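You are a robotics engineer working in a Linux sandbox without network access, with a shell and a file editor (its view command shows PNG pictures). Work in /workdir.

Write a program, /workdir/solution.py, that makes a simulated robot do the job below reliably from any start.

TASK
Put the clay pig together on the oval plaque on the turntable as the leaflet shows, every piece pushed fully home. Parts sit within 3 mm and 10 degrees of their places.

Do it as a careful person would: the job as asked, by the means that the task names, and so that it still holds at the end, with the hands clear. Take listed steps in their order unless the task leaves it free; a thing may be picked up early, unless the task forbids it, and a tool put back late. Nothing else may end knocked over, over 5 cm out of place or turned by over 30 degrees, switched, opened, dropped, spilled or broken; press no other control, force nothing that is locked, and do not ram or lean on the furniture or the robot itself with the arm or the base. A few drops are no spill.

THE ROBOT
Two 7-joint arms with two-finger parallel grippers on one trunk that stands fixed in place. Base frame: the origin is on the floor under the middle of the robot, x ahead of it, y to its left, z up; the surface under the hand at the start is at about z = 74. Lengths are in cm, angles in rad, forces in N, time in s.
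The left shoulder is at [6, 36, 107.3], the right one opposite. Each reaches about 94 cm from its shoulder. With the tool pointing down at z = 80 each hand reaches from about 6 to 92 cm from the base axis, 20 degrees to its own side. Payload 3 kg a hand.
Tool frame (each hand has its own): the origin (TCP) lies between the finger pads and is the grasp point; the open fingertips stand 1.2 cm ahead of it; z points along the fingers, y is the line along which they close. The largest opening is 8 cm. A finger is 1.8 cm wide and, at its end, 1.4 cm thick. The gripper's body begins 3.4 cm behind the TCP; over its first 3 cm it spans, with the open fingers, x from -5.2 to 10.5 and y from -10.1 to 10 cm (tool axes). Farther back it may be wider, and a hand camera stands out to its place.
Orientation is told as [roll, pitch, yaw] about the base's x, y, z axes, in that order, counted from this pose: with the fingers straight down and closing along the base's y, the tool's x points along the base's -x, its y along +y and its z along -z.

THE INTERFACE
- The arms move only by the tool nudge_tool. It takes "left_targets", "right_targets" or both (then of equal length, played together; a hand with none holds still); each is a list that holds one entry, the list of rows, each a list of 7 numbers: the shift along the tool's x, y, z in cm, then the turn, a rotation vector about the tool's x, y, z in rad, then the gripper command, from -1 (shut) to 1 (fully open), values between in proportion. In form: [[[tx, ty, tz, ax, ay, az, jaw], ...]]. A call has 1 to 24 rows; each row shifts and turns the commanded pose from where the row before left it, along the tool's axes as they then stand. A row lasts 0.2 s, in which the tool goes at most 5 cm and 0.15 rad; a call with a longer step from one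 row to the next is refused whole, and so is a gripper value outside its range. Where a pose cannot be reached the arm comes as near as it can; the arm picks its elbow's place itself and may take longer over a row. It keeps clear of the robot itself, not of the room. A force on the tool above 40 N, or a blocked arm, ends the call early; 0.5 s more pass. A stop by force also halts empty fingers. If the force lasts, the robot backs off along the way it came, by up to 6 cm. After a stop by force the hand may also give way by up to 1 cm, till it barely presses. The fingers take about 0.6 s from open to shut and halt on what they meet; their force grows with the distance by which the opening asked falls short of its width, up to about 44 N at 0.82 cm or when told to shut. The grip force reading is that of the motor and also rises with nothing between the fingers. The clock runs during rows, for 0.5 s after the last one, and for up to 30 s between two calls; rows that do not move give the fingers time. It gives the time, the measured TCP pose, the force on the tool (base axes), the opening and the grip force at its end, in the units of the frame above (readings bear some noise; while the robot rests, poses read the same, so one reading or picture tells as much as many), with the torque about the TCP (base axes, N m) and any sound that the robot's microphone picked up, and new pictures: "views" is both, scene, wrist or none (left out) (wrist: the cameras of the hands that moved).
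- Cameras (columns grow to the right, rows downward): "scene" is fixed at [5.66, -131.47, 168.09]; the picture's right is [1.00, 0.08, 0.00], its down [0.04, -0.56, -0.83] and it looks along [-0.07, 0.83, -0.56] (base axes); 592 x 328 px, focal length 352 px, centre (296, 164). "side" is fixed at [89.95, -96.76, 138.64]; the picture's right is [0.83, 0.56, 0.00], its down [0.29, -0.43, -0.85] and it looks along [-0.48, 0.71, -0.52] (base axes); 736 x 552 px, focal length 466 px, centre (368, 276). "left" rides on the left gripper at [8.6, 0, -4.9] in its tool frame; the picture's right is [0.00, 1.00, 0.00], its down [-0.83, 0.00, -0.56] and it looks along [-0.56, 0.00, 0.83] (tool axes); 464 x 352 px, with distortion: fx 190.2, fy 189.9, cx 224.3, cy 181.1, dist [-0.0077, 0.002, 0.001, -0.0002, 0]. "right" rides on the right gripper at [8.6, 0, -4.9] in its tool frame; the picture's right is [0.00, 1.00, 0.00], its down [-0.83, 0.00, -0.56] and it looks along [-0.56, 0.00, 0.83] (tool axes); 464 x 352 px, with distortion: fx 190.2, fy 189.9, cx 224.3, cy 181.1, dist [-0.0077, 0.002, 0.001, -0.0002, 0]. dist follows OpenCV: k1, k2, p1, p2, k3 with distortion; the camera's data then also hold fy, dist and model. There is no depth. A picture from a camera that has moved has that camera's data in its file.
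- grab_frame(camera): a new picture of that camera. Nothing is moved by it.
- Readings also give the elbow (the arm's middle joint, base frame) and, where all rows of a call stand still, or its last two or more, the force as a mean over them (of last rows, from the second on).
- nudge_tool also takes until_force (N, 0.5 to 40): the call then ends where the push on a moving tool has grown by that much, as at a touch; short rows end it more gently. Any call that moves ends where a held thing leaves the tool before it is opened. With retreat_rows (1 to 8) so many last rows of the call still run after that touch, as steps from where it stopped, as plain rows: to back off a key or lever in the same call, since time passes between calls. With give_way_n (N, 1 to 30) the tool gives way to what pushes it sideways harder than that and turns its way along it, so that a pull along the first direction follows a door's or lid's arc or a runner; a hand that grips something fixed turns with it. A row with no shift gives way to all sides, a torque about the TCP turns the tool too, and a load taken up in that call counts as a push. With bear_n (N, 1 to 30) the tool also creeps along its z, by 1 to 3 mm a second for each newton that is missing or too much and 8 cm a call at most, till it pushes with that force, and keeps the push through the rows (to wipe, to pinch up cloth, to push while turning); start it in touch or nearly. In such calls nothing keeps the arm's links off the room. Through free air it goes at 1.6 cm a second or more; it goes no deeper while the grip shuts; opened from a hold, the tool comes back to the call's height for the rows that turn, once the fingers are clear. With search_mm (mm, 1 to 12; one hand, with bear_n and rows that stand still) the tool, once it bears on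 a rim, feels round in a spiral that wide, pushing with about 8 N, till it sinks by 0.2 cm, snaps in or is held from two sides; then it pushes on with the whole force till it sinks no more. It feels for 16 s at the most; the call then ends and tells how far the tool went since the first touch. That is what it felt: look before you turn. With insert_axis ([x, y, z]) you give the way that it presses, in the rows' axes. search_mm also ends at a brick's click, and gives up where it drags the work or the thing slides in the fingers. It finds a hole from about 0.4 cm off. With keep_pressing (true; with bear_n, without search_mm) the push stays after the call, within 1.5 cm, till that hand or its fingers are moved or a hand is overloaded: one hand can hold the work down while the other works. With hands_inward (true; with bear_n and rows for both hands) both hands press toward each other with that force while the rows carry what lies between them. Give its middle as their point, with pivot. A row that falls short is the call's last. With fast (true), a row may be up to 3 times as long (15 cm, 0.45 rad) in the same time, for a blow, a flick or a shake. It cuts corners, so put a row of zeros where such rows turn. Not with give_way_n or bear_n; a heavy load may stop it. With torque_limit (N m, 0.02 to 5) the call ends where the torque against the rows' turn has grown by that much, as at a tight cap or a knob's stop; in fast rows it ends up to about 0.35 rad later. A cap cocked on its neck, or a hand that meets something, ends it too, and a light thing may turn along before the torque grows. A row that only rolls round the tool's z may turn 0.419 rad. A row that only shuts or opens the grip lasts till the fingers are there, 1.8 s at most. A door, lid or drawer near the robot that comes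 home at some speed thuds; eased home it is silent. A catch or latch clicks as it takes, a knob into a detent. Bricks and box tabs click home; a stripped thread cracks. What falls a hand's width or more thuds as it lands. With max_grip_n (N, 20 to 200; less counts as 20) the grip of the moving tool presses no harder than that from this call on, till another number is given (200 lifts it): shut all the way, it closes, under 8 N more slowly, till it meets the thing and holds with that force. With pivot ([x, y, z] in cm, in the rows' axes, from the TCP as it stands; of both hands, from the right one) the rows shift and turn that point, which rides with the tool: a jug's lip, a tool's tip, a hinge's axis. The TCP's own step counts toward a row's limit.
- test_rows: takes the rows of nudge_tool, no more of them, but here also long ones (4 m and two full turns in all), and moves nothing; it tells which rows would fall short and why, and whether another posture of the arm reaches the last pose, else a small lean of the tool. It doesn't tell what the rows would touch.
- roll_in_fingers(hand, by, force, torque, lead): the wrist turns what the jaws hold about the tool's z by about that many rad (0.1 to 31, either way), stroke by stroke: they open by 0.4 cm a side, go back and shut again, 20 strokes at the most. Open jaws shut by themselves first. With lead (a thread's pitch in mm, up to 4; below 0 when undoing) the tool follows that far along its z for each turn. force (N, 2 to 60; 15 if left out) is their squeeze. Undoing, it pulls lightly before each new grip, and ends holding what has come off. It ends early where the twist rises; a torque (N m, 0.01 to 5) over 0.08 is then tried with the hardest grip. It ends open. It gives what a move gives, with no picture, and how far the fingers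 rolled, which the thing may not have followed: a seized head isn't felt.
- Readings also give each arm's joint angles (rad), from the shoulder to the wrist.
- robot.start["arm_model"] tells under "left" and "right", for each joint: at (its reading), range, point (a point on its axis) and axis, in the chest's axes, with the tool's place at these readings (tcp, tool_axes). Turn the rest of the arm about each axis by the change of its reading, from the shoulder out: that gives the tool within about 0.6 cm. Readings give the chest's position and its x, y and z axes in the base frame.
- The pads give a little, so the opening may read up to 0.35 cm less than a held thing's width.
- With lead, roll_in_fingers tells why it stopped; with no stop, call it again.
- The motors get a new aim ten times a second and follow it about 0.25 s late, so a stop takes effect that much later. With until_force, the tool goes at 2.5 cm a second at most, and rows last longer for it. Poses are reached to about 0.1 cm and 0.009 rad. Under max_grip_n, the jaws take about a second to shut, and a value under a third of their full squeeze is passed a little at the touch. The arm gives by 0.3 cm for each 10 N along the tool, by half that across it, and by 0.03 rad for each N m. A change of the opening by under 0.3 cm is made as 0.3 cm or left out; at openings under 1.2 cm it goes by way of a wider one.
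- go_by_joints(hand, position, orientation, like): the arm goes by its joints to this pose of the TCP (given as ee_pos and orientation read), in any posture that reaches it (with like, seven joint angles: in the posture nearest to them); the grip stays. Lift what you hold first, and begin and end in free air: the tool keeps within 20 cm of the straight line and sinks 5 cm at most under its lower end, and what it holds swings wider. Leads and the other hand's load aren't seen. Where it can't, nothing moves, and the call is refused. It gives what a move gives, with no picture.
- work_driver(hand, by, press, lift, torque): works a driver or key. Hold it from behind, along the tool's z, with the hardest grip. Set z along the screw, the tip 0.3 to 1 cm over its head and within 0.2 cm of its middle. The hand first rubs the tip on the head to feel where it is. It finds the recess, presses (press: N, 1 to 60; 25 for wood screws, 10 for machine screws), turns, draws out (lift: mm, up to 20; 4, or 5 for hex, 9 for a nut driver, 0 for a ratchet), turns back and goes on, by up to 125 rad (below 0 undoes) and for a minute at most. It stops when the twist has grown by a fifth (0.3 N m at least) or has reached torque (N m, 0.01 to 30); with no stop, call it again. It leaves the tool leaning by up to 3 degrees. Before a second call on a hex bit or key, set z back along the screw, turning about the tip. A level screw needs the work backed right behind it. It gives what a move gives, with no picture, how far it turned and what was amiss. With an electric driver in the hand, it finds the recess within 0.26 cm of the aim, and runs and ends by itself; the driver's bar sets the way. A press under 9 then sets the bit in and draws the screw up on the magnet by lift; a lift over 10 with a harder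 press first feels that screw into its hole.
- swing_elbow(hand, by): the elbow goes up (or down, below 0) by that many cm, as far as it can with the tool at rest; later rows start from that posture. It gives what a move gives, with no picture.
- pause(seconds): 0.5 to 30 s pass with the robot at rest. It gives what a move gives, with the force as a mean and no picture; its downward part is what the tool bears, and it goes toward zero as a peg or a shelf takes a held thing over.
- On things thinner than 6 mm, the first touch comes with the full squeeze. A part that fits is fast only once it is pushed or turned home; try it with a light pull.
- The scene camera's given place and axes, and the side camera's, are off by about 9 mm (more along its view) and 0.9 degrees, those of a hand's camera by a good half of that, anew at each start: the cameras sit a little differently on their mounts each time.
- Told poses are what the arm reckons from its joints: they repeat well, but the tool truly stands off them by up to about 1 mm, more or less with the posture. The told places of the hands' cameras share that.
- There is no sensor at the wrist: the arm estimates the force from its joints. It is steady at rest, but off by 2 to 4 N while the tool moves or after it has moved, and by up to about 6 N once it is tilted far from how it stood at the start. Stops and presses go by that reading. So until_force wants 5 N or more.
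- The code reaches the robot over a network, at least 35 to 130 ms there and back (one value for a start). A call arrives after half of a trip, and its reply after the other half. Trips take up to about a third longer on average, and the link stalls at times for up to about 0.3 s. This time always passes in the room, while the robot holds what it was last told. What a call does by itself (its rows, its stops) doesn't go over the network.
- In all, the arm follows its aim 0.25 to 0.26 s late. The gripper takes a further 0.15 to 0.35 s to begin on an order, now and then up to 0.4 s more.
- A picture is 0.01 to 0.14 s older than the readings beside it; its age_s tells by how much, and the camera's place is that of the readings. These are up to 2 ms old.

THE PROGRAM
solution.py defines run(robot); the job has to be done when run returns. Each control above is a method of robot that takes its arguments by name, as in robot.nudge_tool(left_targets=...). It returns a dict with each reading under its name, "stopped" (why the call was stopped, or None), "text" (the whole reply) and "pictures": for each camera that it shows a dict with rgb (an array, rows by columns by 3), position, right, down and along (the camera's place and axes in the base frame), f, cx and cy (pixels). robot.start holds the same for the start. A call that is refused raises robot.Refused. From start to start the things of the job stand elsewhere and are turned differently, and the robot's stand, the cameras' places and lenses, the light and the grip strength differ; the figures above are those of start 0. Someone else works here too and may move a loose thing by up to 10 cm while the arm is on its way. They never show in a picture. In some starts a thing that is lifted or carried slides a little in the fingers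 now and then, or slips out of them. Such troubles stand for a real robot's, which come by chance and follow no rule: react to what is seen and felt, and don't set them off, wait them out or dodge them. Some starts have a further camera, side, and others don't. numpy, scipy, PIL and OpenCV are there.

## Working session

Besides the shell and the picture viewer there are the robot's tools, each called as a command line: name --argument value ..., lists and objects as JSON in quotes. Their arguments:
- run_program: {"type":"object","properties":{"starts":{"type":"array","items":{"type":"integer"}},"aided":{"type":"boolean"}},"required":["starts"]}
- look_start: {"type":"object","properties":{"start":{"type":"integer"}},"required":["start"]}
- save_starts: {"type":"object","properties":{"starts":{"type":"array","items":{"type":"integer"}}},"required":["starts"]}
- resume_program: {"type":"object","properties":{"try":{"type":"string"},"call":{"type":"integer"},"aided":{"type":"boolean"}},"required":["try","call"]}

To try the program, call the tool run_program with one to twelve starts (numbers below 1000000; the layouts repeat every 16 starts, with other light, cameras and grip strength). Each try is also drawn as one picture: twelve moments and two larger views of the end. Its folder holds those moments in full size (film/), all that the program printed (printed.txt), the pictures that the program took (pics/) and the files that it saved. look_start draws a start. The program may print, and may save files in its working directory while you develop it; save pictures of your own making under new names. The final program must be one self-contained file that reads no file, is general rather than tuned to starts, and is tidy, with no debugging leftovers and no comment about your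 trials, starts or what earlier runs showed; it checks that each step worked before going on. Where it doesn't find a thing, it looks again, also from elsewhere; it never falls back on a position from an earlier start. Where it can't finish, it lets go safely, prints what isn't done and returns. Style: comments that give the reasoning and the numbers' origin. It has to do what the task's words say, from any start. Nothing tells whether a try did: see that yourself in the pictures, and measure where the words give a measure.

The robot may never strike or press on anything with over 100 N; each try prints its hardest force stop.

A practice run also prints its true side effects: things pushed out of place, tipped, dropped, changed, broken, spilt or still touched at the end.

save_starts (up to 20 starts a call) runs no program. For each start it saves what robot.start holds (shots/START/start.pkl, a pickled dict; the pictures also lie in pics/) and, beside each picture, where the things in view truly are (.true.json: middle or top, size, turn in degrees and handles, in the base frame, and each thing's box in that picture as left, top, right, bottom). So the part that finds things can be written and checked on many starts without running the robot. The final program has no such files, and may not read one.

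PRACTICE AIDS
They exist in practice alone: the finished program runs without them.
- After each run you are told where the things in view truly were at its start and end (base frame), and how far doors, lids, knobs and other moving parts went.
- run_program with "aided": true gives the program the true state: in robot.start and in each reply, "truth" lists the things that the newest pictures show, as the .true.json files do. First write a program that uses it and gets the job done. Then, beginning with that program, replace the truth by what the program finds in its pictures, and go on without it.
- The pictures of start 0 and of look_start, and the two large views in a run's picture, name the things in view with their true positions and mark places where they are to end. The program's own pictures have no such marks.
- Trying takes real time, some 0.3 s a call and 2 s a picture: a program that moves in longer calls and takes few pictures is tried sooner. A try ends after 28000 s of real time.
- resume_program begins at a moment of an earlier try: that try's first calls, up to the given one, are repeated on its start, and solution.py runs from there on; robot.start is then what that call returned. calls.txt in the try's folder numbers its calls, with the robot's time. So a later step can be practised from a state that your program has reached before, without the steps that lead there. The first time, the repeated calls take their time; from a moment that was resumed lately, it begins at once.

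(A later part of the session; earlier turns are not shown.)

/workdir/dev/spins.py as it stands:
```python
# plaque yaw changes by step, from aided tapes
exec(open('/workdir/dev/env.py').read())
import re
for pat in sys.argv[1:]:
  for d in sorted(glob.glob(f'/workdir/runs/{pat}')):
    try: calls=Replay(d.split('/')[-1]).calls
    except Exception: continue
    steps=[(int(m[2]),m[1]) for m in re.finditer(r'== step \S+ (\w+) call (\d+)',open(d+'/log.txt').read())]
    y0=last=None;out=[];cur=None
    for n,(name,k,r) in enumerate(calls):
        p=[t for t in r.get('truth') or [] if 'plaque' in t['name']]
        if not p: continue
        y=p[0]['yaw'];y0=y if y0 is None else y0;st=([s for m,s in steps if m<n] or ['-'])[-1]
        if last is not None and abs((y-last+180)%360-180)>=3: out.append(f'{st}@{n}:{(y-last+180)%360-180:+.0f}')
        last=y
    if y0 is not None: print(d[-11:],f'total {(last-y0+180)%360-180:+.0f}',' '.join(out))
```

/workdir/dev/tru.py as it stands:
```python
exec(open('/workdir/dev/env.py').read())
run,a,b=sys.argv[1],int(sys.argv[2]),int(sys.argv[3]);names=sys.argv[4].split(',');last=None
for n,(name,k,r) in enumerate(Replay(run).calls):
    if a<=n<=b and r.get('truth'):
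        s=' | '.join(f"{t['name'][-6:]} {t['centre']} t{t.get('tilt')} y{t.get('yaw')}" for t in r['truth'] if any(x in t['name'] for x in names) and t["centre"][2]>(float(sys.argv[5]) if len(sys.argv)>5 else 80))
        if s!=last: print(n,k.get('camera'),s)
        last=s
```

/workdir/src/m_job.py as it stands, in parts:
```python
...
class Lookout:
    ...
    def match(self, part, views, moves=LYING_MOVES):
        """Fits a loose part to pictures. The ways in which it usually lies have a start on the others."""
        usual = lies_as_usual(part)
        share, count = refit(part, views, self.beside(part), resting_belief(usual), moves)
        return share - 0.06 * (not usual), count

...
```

```bash
cd /workdir; ./lg 025_start65 375 466 -v | grep -E "plan_|confirm|== |lay_down" | cut -c1-170 | awk '{k=$1" "$3; if(k==last && $3=="None"){c++} else {if(c)print "  (+"c" more)"; c=0; print}; last=k}' | head -50; python3 dev/tru.py 025_start65 375 466 tail 70 | grep -E "7[45]\.[0-9]\]"; sed -n 1,200p dev/z_trace.py | cut -c1-220 | head -70
```

```text
== step 7 tail call 375 t 588
confirm tail [66.35 -35.9 75.65] [0.65 -0.76 -0.04] [err tail [0 1.2 0.5] 3d]
plan_move 1.6s None
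  (+24 more)
plan_shift 5.6s right tail c3.8 w1.4 op3.0 pick el90/az0/cam-49 c0.4 seat el86/az-169/cam-169 c0.5
confirm tail [66.37 -35.93 75.65] [0.64 -0.77 -0.04] [err tail [0.2 0.9 0.5] 3d]
-- lay_down ['right']
== step 7 tail call 395 t 632
confirm tail [75.15 -42.07 74.66] [-0.98 -0.19 -0] [err tail [-0.1 1.4 -0.4] 0d]
plan_move 1.5s None
  (+24 more)
plan_shift 5.8s right tail c3.7 w1.4 op3.0 pick el90/az0/cam-169 c0.5 seat el90/az0/cam131 c1.3
confirm tail [75.21 -42.12 74.66] [-0.98 -0.2 -0] [err tail [0.5 0.9 -0.4] 0d]
-- lay_down ['right']
== step 7 tail call 412 t 661
confirm tail [75.33 -41.59 74.78] [-0.66 0.75 0.01] [err tail [-0.2 1 0.8] 0d]
plan_move 1.6s None
  (+24 more)
plan_shift 6.1s right tail c3.2 w1.4 op3.0 pick el90/az0/cam-49 c0.4 seat el90/az0/cam-19 c1.0
confirm tail [75.35 -41.66 74.78] [-0.65 0.76 0.01] [err tail [0.1 0.3 0.8] 1d]
-- lay_down ['right']
== step 7 tail call 434 t 704
confirm tail [75.06 -41.8 74.7] [-0.95 0.32 -0.03] [err tail [-1.2 0.2 0] 2d]
plan_move 1.6s None
  (+24 more)
plan_shift 6.1s right tail c4.0 w1.4 op3.0 pick el90/az0/cam-19 c1.0 seat el90/az0/cam-19 c1.0
confirm tail [75.07 -41.81 74.7] [-0.94 0.33 -0.04] [err tail [-1.1 0.2 0] 2d]
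-- lay_down ['right']
== step 7 tail call 453 t 740
confirm tail [75.03 -42.24 74.75] [-0.94 0.33 -0.02] [err tail [-0.5 0.8 0.5] 1d]
plan_move 2.1s right tail c10.1 w1.3 op3.0 pick el59/az-17/cam-20 c0.7 seat el63/az118/cam-153 c0.6
confirm tail [75.05 -42.25 74.75] [-0.94 0.33 -0.02] [err tail [-0.4 0.8 0.5] 1d]
== step 7 tail call 467 t 763
plan_seat 0.1s el63/az118/cam-153 c0.5
375 None y tail [66.0, -35.6, 75.6] t90 y40.0
387 None y tail [66.0, -35.6, 75.7] t90 y40.0
393 None y tail [75.6, -42.0, 74.7] t86 y-79.0
394 None y tail [75.7, -42.1, 74.7] t90 y-79.0
404 None y tail [75.6, -42.0, 74.7] t90 y-79.0
410 None y tail [75.7, -42.1, 74.7] t90 y-139.0
432 None y tail [75.7, -42.1, 74.7] t90 y-109.0
433 None y tail [75.7, -42.0, 74.7] t90 y-109.0
446 None y tail [75.6, -42.1, 74.7] t90 y-109.0
451 None y tail [75.7, -42.1, 74.9] t90 y-109.0
452 None y tail [75.6, -42.5, 74.7] t90 y-109.0


def P(*a): print(*a)
def rv(T): return np.degrees(turn_vector(T[:3,:3])).round(0)
def truths(job): return [true_thing(t) for t in job.rig.robot.truth if t['name'] in NAMES]
def err(job,thing):
    c=[t for t in truths(job) if t.kind==thing.kind]
    if not c: return ''
    t=min(c,key=lambda t:np.linalg.norm(middle(t)-middle(thing)))
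    return f'[err {thing.kind} {((middle(thing)-middle(t))*10).round(1)} {np.degrees(angle_between(t.T[:3,2],thing.T[:3,2])):.0f}d' +(f' x{np.degrees(angle_between(t.T[:3,0],thing.T[:3,0])):.0f}' if KINDS.get(thing.kind)
def trace(cls,name,pre=None,post=None):
    f=getattr(cls,name) if cls else globals()[name]
    def g(*a,**k):
        if pre: pre(*a,**k)
        c=time.process_time();r=f(*a,**k)
        if post: post(r,time.process_time()-c,*a,**k)
        return r
    if cls: setattr(cls,name,g)
    else: globals()[name]=g
def pdesc(p):
    if not p: return None
    el=lambda T:f"el{np.degrees(np.arcsin(np.clip(-T[2,2],-1,1))):.0f}/az{np.degrees(np.arctan2(T[1,2],T[0,2])):.0f}/cam{np.degrees(np.arctan2(T[1,0],T[0,0])):.0f}"
    if isinstance(p,Reach): return f'{el(p.T)} c{p.cost:.1f}'
    return f"{p.hand} {p.part.kind} c{p.cost:.1f} w{p.width:.1f} op{p.pick.opening:.1f} pick {pdesc(p.pick)} seat {pdesc(p.seat)}"
def freeze(job):
    room,rig=job.room,job.rig;th=lambda t:t and (t.kind,t.T)
    return dict(f=[th(t) for t in room.furniture()+[room.plaque]],centre=room.centre,built=[th(t) for t in room.built],loose=[th(t) for t in room.loose],insp=[t in job.inspected for t in room.loose],
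        mounts=job.eyes.mounts,bal=job.eyes.balances,aim=rig.aim,opening=rig.opening,load={h:th(t) for h,t in rig.load.items()},slid=job.slid,trail=rig.trail,pic=rig.robot.npic)
def thaw(job,S):
    th=lambda t:t and thing_at(*t);rig=job.rig
    room=job.room=rig.room=Room(*map(th,S['f']));room.centre=S['centre'];room.built=list(map(th,S['built']));room.loose=list(map(th,S['loose']))
    job.surveyed=True;job.seated=dict(enumerate(room.built));job.slid=S.get('slid');rig.trail=S.get('trail',rig.trail);job.inspected=[t for t,i in zip(room.loose,S['insp']) if i];job.eyes.mounts=S['mounts'];job.eyes.bala
def snap(job,tag):
    n=job.rig.robot.n
    if job.rig.robot.tape: pickle.dump((n,tag,freeze(job)),job.states);job.states.flush()
def load_state(run,n):
    with open(f'/workdir/runs/{run}/states.pkl','rb') as f:
        while True:
            m,tag,S=pickle.load(f)
            if m==n: return S
def install():
    def adv(j,i): snap(j,'advance');P(f'== step {i} {"end" if i is None else STEPS[i][0]} call {j.rig.robot.n} t {j.rig.read["t"]:.0f}')
    trace(Job,'advance',adv)
    for n in('prove','search_plate','inspect','search','push_turntable','lay_down','make_room','find_pig','look_over'): trace(Job,n,lambda j,*a,n=n:P('--',n,[getattr(x,'kind',x) for x in a if isinstance(x,(Thing,np.ndarr
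    trace(Job,'confirm',None,lambda r,c,j,p,v:P('   confirm',p.kind,middle(p),p.T[:3,2],err(j,p)))
    trace(Job,'find_parts',None,lambda r,c,j,*a,**k:P(f'-- parts {c:.0f}s missing',j.missing(),' '.join(f'{t.kind[:3]}{middle(t)[:2].round(0)}t{np.degrees(np.arccos(t.T[2,2])):.0f}' for t in j.room.loose)))
    trace(Job,'gauge_load',lambda j,*a:snap(j,'load'),lambda r,c,j,h,*a:P(f'   load {j.rig.load[h].T[:3,3]} {j.rig.load[h].T[:3,2]}',err(j,j.held(h))))
    trace(Job,'gauge',lambda j,*a:snap(j,'gauge'),lambda r,c,j,h,i,w,*d:P(f'   OFF {(r[1][:3,3]*10).round(1)} {rv(r[1])} {c:.1f}s n{len(w)} x{cross(j,i):.0f}',err(j,j.host(i)),true_off(j,j.held(h),i)))
    trace(Job,'let_go',lambda j,*a:snap(j,'let_go'),lambda r,c,j,h,i,*a:P(f'   CHECK',true_off(j,j.room.built[-1],i)))
    trace(None,'colour_votes',None,lambda r,c,t,v,*a:sys._getframe(2).f_code.co_name!='gauge_seat' and P(f'   votes {t.kind} {r.round()} v{len(v)}'))
    trace(Rig,'way',None,lambda r,c,*a:(c>3 or r is None) and P(f'   way {c:.1f}s',r and len(r)))
    trace(None,'refit',None,lambda r,c,t,v,*a,**k:P(f'   refit {t.kind} {r[0]:.2f} {r[1]:.0f} v{len(v)} {c:.1f}s'))
    trace(None,'nostrils',None,lambda r,c,s,v,*a:r and P(f'   nostrils {v.hand[0]} {r[0]/DEG:.1f} +-{r[1]/DEG:.1f} {r[2]:.2f}'))
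    trace(None,'read_tokens',None,lambda r,c,*a:P('   tokens',r))
    for n in('plan_twist','plan_move','plan_seat','plan_shift'): trace(None,n,None,lambda r,c,*a,n=n,**k:P(f'   {n} {c:.1f}s',pdesc(r)))
    trace(None,'plan_slide',None,lambda r,c,*a:P(f'   plan_slide {c:.1f}s',r))
def cross(j,i): return np.degrees(angle_between(*[(j.rig.tool(h)@j.eyes.mounts[h])[:3,3]-j.goal(i)[:3,3] for h in HANDS]))
def true_off(j,part,i):
    "offset of the part's box middle from where it belongs, in the seat's frame; and tilt's difference"
    raw=[t for t in j.rig.robot.truth if t['name'] in NAMES];a=[t for t in raw if NAMES[t['name']]==part.kind];b=[true_thing(t) for t in raw if NAMES[t['name']]==STEPS[i][1]]
    if not a or not b: return ''
    t=min(a,key=lambda t:np.linalg.norm(np.array(t['centre'])-middle(part)));G=b[0].T@STEPS[i][2];zc=t['size'][2]/2-(1.2 if part.kind in('arm','ear','snout','tail','hat') else 0)
    return f"TRUE {((place(inverse(G),t['centre'])-zc*EZ)*10).round(1)} {t['tilt']-np.degrees(np.arccos(np.clip(G[2,2],-1,1))):.0f}d"
def start_job(robot):
    sys.stdout=Tee();install();job=Job(Rig(Wrap(robot)));job.states=open('states.pkl','wb');return job
```

```bash
cd /workdir; export OPENBLAS_NUM_THREADS=1; python3 dev/spins.py '025*'; ./lg 025_start78 500 790 -m | sed -E 's/( mo:-)+/ mo-/g' | cut -c1-2600
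```

```text
025_start64 total +5 ear@625:+4 ear@675:-5
025_start65 total +15 collar@362:+8
025_start68 total +0 body@60:+4 body@63:-3 arm@304:-3
025_start75 total +0 
025_start78 total +41 ear@533:+3 ear@539:+7 ear@542:-3 ear@557:+9 ear@560:-5 ear@572:+6 ear@575:-9 ear@587:+7 ear@590:-10 ear@605:-3 ear@611:+21 ear@614:-10 ear@689:+7 ear@710:+6 ear@713:-5 ear@734:+5
025_start79 total +12 arm@289:+3
 Nl0 Nl0
ear@501: insp .71 .72 insp .83 .83 mo:r11.9 mo- .70 .67
ear@521: se:c3.1 .23 .35 .21 n2[1 0 31][0 0 0]T[-1 -1 28] 0d .08 .23 n2[0 0 16][0 0 0]T[0 -1 12] 0d .10 .29 n2[0 1 9][-3 0 -3]T[1 -1 6] 0d .10 .29 n2[0 0 4][-1 0 0]T[1 -1 1] 0d .05 .30 n2[-1 1 3][-5 0 -3]T[1 -2 -1] 1d .22 .35 n2[-1 0 17][4 0 3]T[1 2 13] 0d .19 .36 n2[0 -1 17][2 0 1]T[1 2 13] 0d .29 .40 n2[0 -1 16][0 0 1]T[0 2 12] 0d .03 .26 n2[-1 1 8][-1 0 -1]T[0 -1 5] 0d .11 .30 n2[0 0 4][-1 0 -1]T[0 0 0] 0d .04 .33 n2[0 2 4][-7 0 -5]T[0 -2 0] 0d .35 .47 n2[-1 -1 17][4 0 3]T[1 2 13] 0d .22 .23 n2[0 1 17][-1 0 0]T[-1 -1 13] 0d .06 .29 n2[0 1 8][-1 0 0]T[0 -1 5] 0d .04 .29 n2[0 1 4][-2 0 0]T[0 -1 0] 0d .03 .29 n2[-1 2 3][-7 0 -4]T[0 -2 0] 0d .32 .44 n2[0 -1 18][5 0 4]T[0 1 14] 0d .19 .46 n2[0 -2 15][4 0 2]T[0 1 12] 0d .20 .29 n2[-1 0 9][-3 0 -2]T[1 -2 5] 0d .11 .30 n2[-1 0 4][0 0 0]T[0 -1 1] 0d .18 .29 n2[-1 2 3][-6 0 -5]T[1 -2 0] 0d .30 .49 n2[1 -2 15][7 1 5]T[-1 2 11] 0d .38 .43 n2[-2 -1 17][0 -2 0]T[1 1 13] 2d .24 .27 n2[-2 0 8][-1 -2 -1]T[2 -1 4] 2d .07 .30 n2[-2 0 4][-1 -2 -1]T[1 0 0] 2d .04 .24 n2[-2 1 3][-2 -2 -2]T[2 -1 0] 2d .37 .46 n2[-2 0 18][1 0 1]T[2 1 14] 0d .34 .37 n2[2 1 15][0 1 0]T[-3 -1 12] -2d .17 .33 n2[0 2 13][-8 1 -7]T[1 -3 10] -1d !#614 stopped in row 2 (right hand): the force on the tool changed by as muc! .30 .38 n2[-4 2 15][1 0 0]T[2 0 14] 21d <Step 11: the ear does not go home>
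ear@616: lay .12 .25
ear@626: insp .58 .66 .63 .10 .62 .67 mo- make sh:- mo- mo:r15.4 mo:r15.4 mo:r15.4 mo:r15.4 mo:r15.4 mo:r15.4 mo:r15.4 mo:r15.4 mo:r15.4 mo:r15.4 mo:r16.0 mo:r16.1 sh:r7.2 .66 .42 .58 lay .63 .71
ear@646: insp .61 .56 .56 .06 .56 .65 .65 .05 .65 .64 .65 .06 .64 .65 mo- mo:r16.0 .66 .35 .75
ear@659: se:- lay .68 !#663 stopped in row 5 (right hand): the force on the tool changed by as muc!
ear@665: insp .56 .59 .59 .07 .55 .70 .70 .16 .70 .69 .69 .22 .69 .70 mo- mo:r11.9 .75 .59 .72
ear@678: se:c2.7 .64 .66 .65 n2[-1 -1 33][1 1 2]T[0 2 32] -1d .61 .65 n2[0 0 16][0 0 0]T[-1 2 15] 0d .49 .58 n2[-1 2 9][-4 0 -4]T[1 -2 8] 0d .57 .60 n2[-1 1 5][0 0 0]T[0 0 5] 0d .42 .46 n2[-2 1 4][-2 0 -1]T[0 -2 4] 0d .66 n2[-1 1 17][0 0 0]T[1 -1 17] 0d .69 n2[0 0 16][0 0 0]T[1 -1 16] 0d .61 .64 n2[0 1 8][-2 0 -1]T[0 -2 7] 0d .58 .56 n2[-1 1 4][-3 0 -2]T[0 -2 3] 0d .58 .58 n2[-1 2 4][-4 0 -4]T[2 -1 3] 0d .69 n2[-1 -2 16][4 0 3]T[1 2 16] 0d .69 n2[0 2 16][-1 0 0]T[0 -2 16] 0d .65 n2[0 1 9][-2 0 0]T[0 -2 7] 0d .55 .58 n2[0 1 4][-2 0 0]T[1 -2 4] 0d .58 .58 n2[-1 1 4][-3 0 -1]T[0 -2 3] 0d .32 .68 n2[-2 0 16][1 -1 0]T[2 -2 16] 1d .69 n2[0 -2 17][2 0 0]T[0 1 16] 0d .68 n2[0 0 8][-3 0 -4]T[0 -1 8] 0d .58 .61 n2[-1 0 4][-1 0 -1]T[1 -1 4] -1d .50 .53 n2[-1 0 2][-1 0 -1]T[1 -2 1] 0d .52 .54 n2[-1 0 1][-2 0 -1]T[1 -2 1] 0d v95/0 ok [3 0 0] 8d
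ear@752: mo- make sh:- sh:- sh:- sh:- sh:r5.4 sh:- sh:- sh:r5.4 sh:r5.4 sh:r5.4 sl:0] push find .60 .60
ear@770: mo- make mo:r14.6 mo:r14.9 mo:r14.9 mo:r14.9 mo:r14.9 mo:r15.2 mo:r15.1 mo:r14.9 mo:r15.2 mo:r15.1 mo:r15.3 mo:r14.3 mo:r15.0 mo:r15.0 sh:r7.2 .76 .42 .69 lay .63 .66
ear@788: push
```

```bash
cd /workdir; export OPENBLAS_NUM_THREADS=1; cat dev/show_gauge.py; ./lg 025_start78 510 533 -v | cut -c1-200 | head -50
```

```text
# show_gauge RUN call... : overlays after the gauge that begins at/before each call
import os
exec(open('/workdir/dev/env.py').read())
run=sys.argv[1];ims=[];half=float(os.environ.get('HALF',3.2))
for n in map(int,sys.argv[2:]):
    job=job_at(run,n,tag='gauge');m=job.rig.robot.n+1;rig=job.rig;hand=[h for h in HANDS if rig.load[h]][0];i=len(job.room.built)
    V=[]
    while job.rp.calls[m+len(V)][0]=='grab_frame' and len(V)<2: V.append(view_at(job,m+len(V)))
    goal=job.gauge_seat(V,i);job.gauge_load(hand,V,0.4);part=job.held(hand)
    for v in V:
        X=place(goal,np.array([0,0,1.5]));ims+=[overlay(v,[],half,X,300),overlay(v,[part]+job.room.built+[job.room.plaque],half,X,300)]
sheet(ims,4)
#510 763.4 r go_by -> [82.77, -13.37, 82.99] F[0.1, -0.7, -1.7] M[0.18, -0.02, 0.02] g2.95/0.0
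#512 765.3 r go_by -> [85.82, -11.21, 82.92] F[0.1, 0.1, -0.1] M[0.15, 0.18, -0.07] g2.95/0.0
refit ear 0.83 144 v2 0.1s
refit ear 0.83 144 v2 0.0s
confirm ear [80.1 -6.24 75.48] [-0.98 -0.21 -0] [err ear [-0.1 0.7 -0.2] 1d x1]
plan_move 1.0s right ear c11.9 w2.1 op3.7 pick el90/az167/cam160 c1.0 seat el0/az1/cam91 c3.4
plan_move 0.6s None
#514 768.0 r nudge 1r [0 0 0] j3.7 -> [85.8, -11.23, 83.0] F[0.91, 0.6, -0.5] M[0.05, 0.28, 0.11] g3.76/0.0
#515 769.3 r go_by -> [85.18, -11.62, 94.78] F[0.6, 0.4, -2.2] M[-0.06, 0.09, -0.06] g3.76/0.0
#516 772.7 r go_by -> [53.12, -23.96, 81.84] F[2.2, 0.5, -0.6] M[0.11, 0.24, 0.06] g3.76/0.1
refit ear 0.70 66 v1 0.1s
confirm ear [53.52 -24.07 75.48] [0.94 -0.33 -0] [err ear [0.6 -0.8 -0.2] 0d x0]
#518 775.7 r nudge 6r [-0.01 0 5.5] j3.7 {'until_force': 8} -> [53.14, -23.9, 76.22] F[-0.3, 1.5, -0.4] M[-0.12, 0.04, -0.03] g3.76/0.0
#519 776.9 r nudge 1r [0 0 0] j0.0 -> [53.14, -23.91, 76.23] F[-0.19, 1.44, -0.44] M[-0.14, 0.05, -0.05] g1.96/30.5
#520 778.4 r nudge 4r [0.01 -0 -5.5] j0.0 -> [53.14, -23.9, 81.76] F[0.5, 0.8, -2.3] M[-0.01, 0.22, -0.05] g1.96/29.7
refit ear 0.67 48 v1 0.0s
load [0.95 -0 0.75] [-1 0 -0] [err ear [0.5 -0.3 0.1] 0d x0]
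== step 10 ear call 521 t 778
plan_seat 0.0s el-0/az1/cam91 c3.1
#522 782.3 r go_by -> [54.9, -19.92, 87.01] F[0.5, -0.5, -2.2] M[0.13, 0.07, -0.02] g1.96/30.3
#523 786.5 r go_by -> [61.79, -4.9, 103.43] F[2.2, 0.8, -1.3] M[0.0, 0.07, 0.19] g1.96/29.7
#524 787.6 r go_by -> [65.86, -4.86, 95.42] F[0.5, 2.6, 0.3] M[0.12, 0.22, -0.03] g1.96/29.9
#525 792.0 l go_by -> [62.13, 13.79, 116.46] F[0.6, 1.1, 1.1] M[0.02, -0.06, 0.13] g7.04/0.1
#526 794.4 l go_by -> [70.71, -10.44, 104.42] F[-0.1, 1.4, 1.3] M[0.08, -0.14, 0.11] g7.04/0.1
refit ear 0.23 31 v2 0.0s
refit ear 0.35 32 v2 0.3s
refit ear 0.21 32 v2 0.2s
load [0.96 0 0.72] [-1 0 -0] [err ear [-5 -7.5 2] 62d x49]
OFF [1 0.5 31.1] [0 0 -0] 1.4s n2 x118 [err head [-1 -0.2 -0] 0d x0] TRUE [-1.3 -0.8 27.5] 0d
#530 797.2 r nudge 3r [1.49 -0.11 0.05] j0.0 {'until_force': 8} -> [65.82, -3.77, 94.38] F[2.5, 1.4, -0.4] M[0.05, 0.24, 0.07] g1.96/30.6
refit ear 0.08 7 v2 0.0s
refit ear 0.23 12 v2 0.3s
load [0.96 0 0.72] [-1 0 -0] [err ear [-5.1 -7.3 2.5] 63d x49]
OFF [0.4 -0.1 15.7] [-0 0 -0] 1.2s n2 x127 [err head [-1.7 -0.3 -0] 0d x0] TRUE [-0.2 -0.6 11.9] 0d
#533 799.5 r nudge 2r [0.8 -0.01 -0] j0.0 {'until_force': 8} -> [65.87, -3.23, 93.85] F[2.3, 1.8, 2.6] M[-0.04, 0.25, -0.09] g1.96/30.0
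refit ear 0.10 3 v2 0.0s
refit ear 0.29 10 v2 0.3s
load [0.96 0 0.72] [-1 0 -0] [err ear [-5.6 -6.9 2.2] 63d x49]
OFF [-0.5 0.6 8.7] [-3 0 -3] 1.2s n2 x129 [err head [-2 -0.5 -0] 0d x0] TRUE [1 -1.1 5.6] 0d
```

```bash
cd /workdir; export OPENBLAS_NUM_THREADS=1; python3 dev/show_gauge.py 025_start78 526 530 536; python3 dev/tru.py 025_start78 516 540 ear 76 | cut -c1-200
```

```text
516 None 
520 None ay ear [52.9, -23.8, 81.0] t90 y70.0
522 None ay ear [55.4, -20.4, 86.6] t129 y-127.0
523 None ay ear [62.6, -4.5, 103.1] t49 y88.0
524 None ay ear [66.7, -4.4, 95.1] t49 y88.0
525 None ay ear [66.6, -4.4, 95.1] t49 y88.0
530 None ay ear [66.6, -3.3, 94.0] t49 y88.0
533 None ay ear [66.7, -2.8, 93.5] t49 y88.0
536 None ay ear [66.7, -2.4, 93.2] t49 y92.0
537 right ay ear [66.8, -2.4, 93.2] t49 y92.0
538 left ay ear [66.7, -2.4, 93.2] t49 y92.0
539 None ay ear [66.8, -2.2, 93.1] t49 y93.0
```

View /workdir/v/a.png

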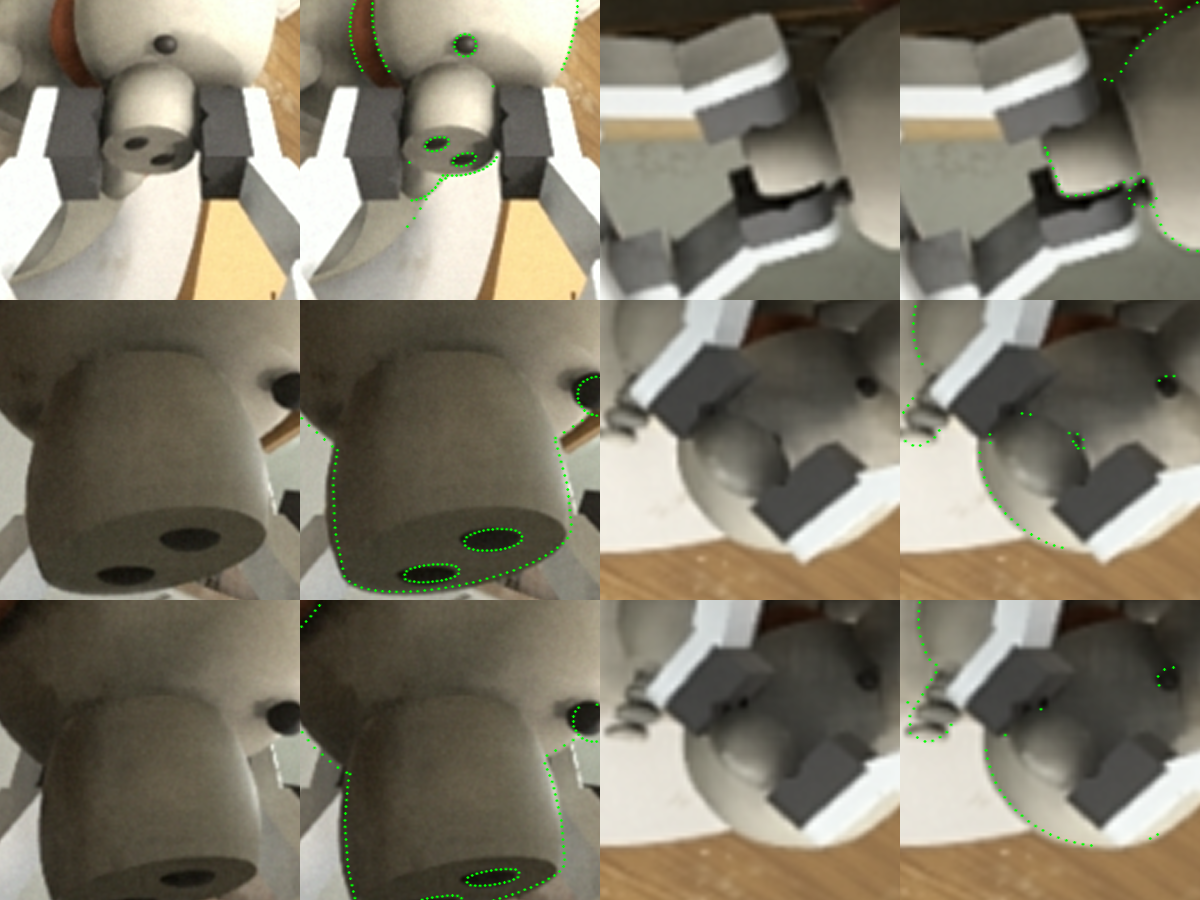

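```bash
cd /workdir; python3 - <<'E'
import glob,re,collections
R=collections.defaultdict(list)
for d in sorted(glob.glob('runs/02[45]_start*')):
    L=open(d+'/log.txt').read().split('\n');kind=None;arm=False;fits=[]
    for l in L:
        s=l.strip()
        if s.startswith('plan_seat') and 'None' not in s: arm=True;fits=[]
        elif arm and s.startswith('refit'): w=s.split();fits.append((float(w[2]),int(w[3])));kind=w[1]
        elif arm and s.startswith('OFF'):
            m=re.match(r'OFF \[(.*?)\].*TRUE \[(.*?)\]',s);arm=False
            if m:
                a,b=[list(map(float,x.split())) for x in m.groups()];R[kind].append(f"{max(fits)[0]:.2f}/{max(fits)[1]}({a[2]-b[2]:+.0f})")
for k,v in R.items(): print(k,' '.join(sorted(v)[:9]),len(v))
E
```

```text
body 0.58/218(-1) 0.60/277(-1) 0.61/253(-1) 0.64/234(-0) 0.64/235(-0) 0.64/245(-1) 0.65/257(-1) 0.65/280(-0) 0.67/250(+0) 14
apple 0.66/101(-0) 0.71/104(-0) 0.74/94(-0) 0.75/105(-1) 0.76/90(-0) 0.76/98(-0) 0.78/103(-0) 0.78/105(-2) 0.78/94(-0) 14
trotter 0.62/88(-1) 0.62/90(-0) 0.65/51(-1) 0.68/77(-1) 0.69/74(-1) 0.69/80(-1) 0.69/88(-0) 0.72/77(-0) 0.73/78(-1) 28
arm 0.46/19(-0) 0.56/46(+0) 0.63/105(+0) 0.64/65(-0) 0.65/95(-0) 0.67/54(+0) 0.67/65(+1) 0.67/77(+1) 0.67/79(+1) 28
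collar 0.61/172(-1) 0.63/178(-1) 0.65/164(-0) 0.65/166(-1) 0.66/155(-1) 0.67/163(-0) 0.70/160(-1) 0.74/160(-2) 0.76/165(-0) 14
tail 0.29/96(+18) 0.53/96(+1) 0.56/83(-0) 0.59/89(+0) 0.61/77(+0) 0.64/67(-1) 0.64/92(+0) 0.65/94(+0) 0.66/94(-1) 14
head 0.66/213(-1) 0.66/229(-0) 0.70/199(+0) 0.71/211(+1) 0.74/270(-0) 0.75/272(+1) 0.76/202(-0) 0.76/232(+0) 0.76/261(-0) 13
snout 0.56/46(-1) 0.57/130(+0) 0.59/132(+1) 0.64/48(-0) 0.67/115(-0) 0.67/133(-0) 0.68/110(-1) 0.70/109(+0) 0.71/127(-1) 15
ear 0.35/32(+4) 0.36/15(+1) 0.53/40(+2) 0.55/57(-1) 0.56/73(+1) 0.57/76(+1) 0.58/42(+0) 0.58/79(+0) 0.60/69(-0) 25
hat 0.68/115(+0) 0.73/101(-0) 0.73/101(-2) 0.76/106(+0) 0.76/143(+1) 0.77/100(-0) 0.77/103(-0) 0.77/149(+0) 0.78/103(+0) 11
```

```bash
cd /workdir; grep -l "refit tail 0.29 9" runs/02[45]*/log.txt; ./lg 024_start60 | sed -E 's/( mo:-)+/ mo-/g' | grep -E "^tail" | cut -c1-900
```

```text
runs/024_start59/log.txt
tail@330: insp mo- make mo- mo:r11.1 sh:r5.6 lay @352 insp mo:r10.9 <Step 8: the tail is not where it was seen> @363 sear parts['tail'] @369 PLATE parts['tail'] @380 parts @423 insp mo:r10.9 @437 se:c0.6 x123****** v58/3 ok [0 1 0] 6d
```

```bash
cd /workdir; ./lg 024_start59 340 480 -m | sed -E 's/( mo:-)+/ mo-/g' | cut -c1-700
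```

```text
 v690/7 ok [0 0 0] 0d
tail@346: insp .67 .67 mo- make sh:- sh:- sh:r9.4 sh:r9.4 sh:r9.4 sh:r9.4 sh:r9.4 sl:0] push find .10 .16
tail@365: mo- make sh:- sh:r11.2 sh:r9.6 .82 .04 .55 lay .31 .35 !#377 stopped in row 6 (right hand): the force on the tool changed by as muc!
tail@379: mo- make mo- sh:r11.2 .60 .16 .20 lay .15 .44
tail@393: insp .62 .61 .61 .16 .57 .61 mo:r10.5 .57 .44 .67
tail@409: se:c0.7 .28 .29 n2[0 0 31][1 0 0]T[-14 -9 13] -1d <Step 8: the pig is not where it was>
tail@420: find .42 .56
tail@431: se:c0.8 .71 n2[1 0 32][0 0 0]T[1 0 33] -2d .63 .59 n2[0 0 16][0 0 0]T[2 0 17] -1d .35 .41 n2[0 0 8][0 0 0]T[0 0 9] -1d .32 .34 n2[0 0 3][0 0 0]T[0 0 4] -1d .34 .39 n2[0 1 0][0 0 0]T[1 0 0] -1d v9/13 v39/14 ok [0 1 0] 6d
head@462: insp .83 .83 mo:l0.5 .89 .71
head@474: se:c0.2
```

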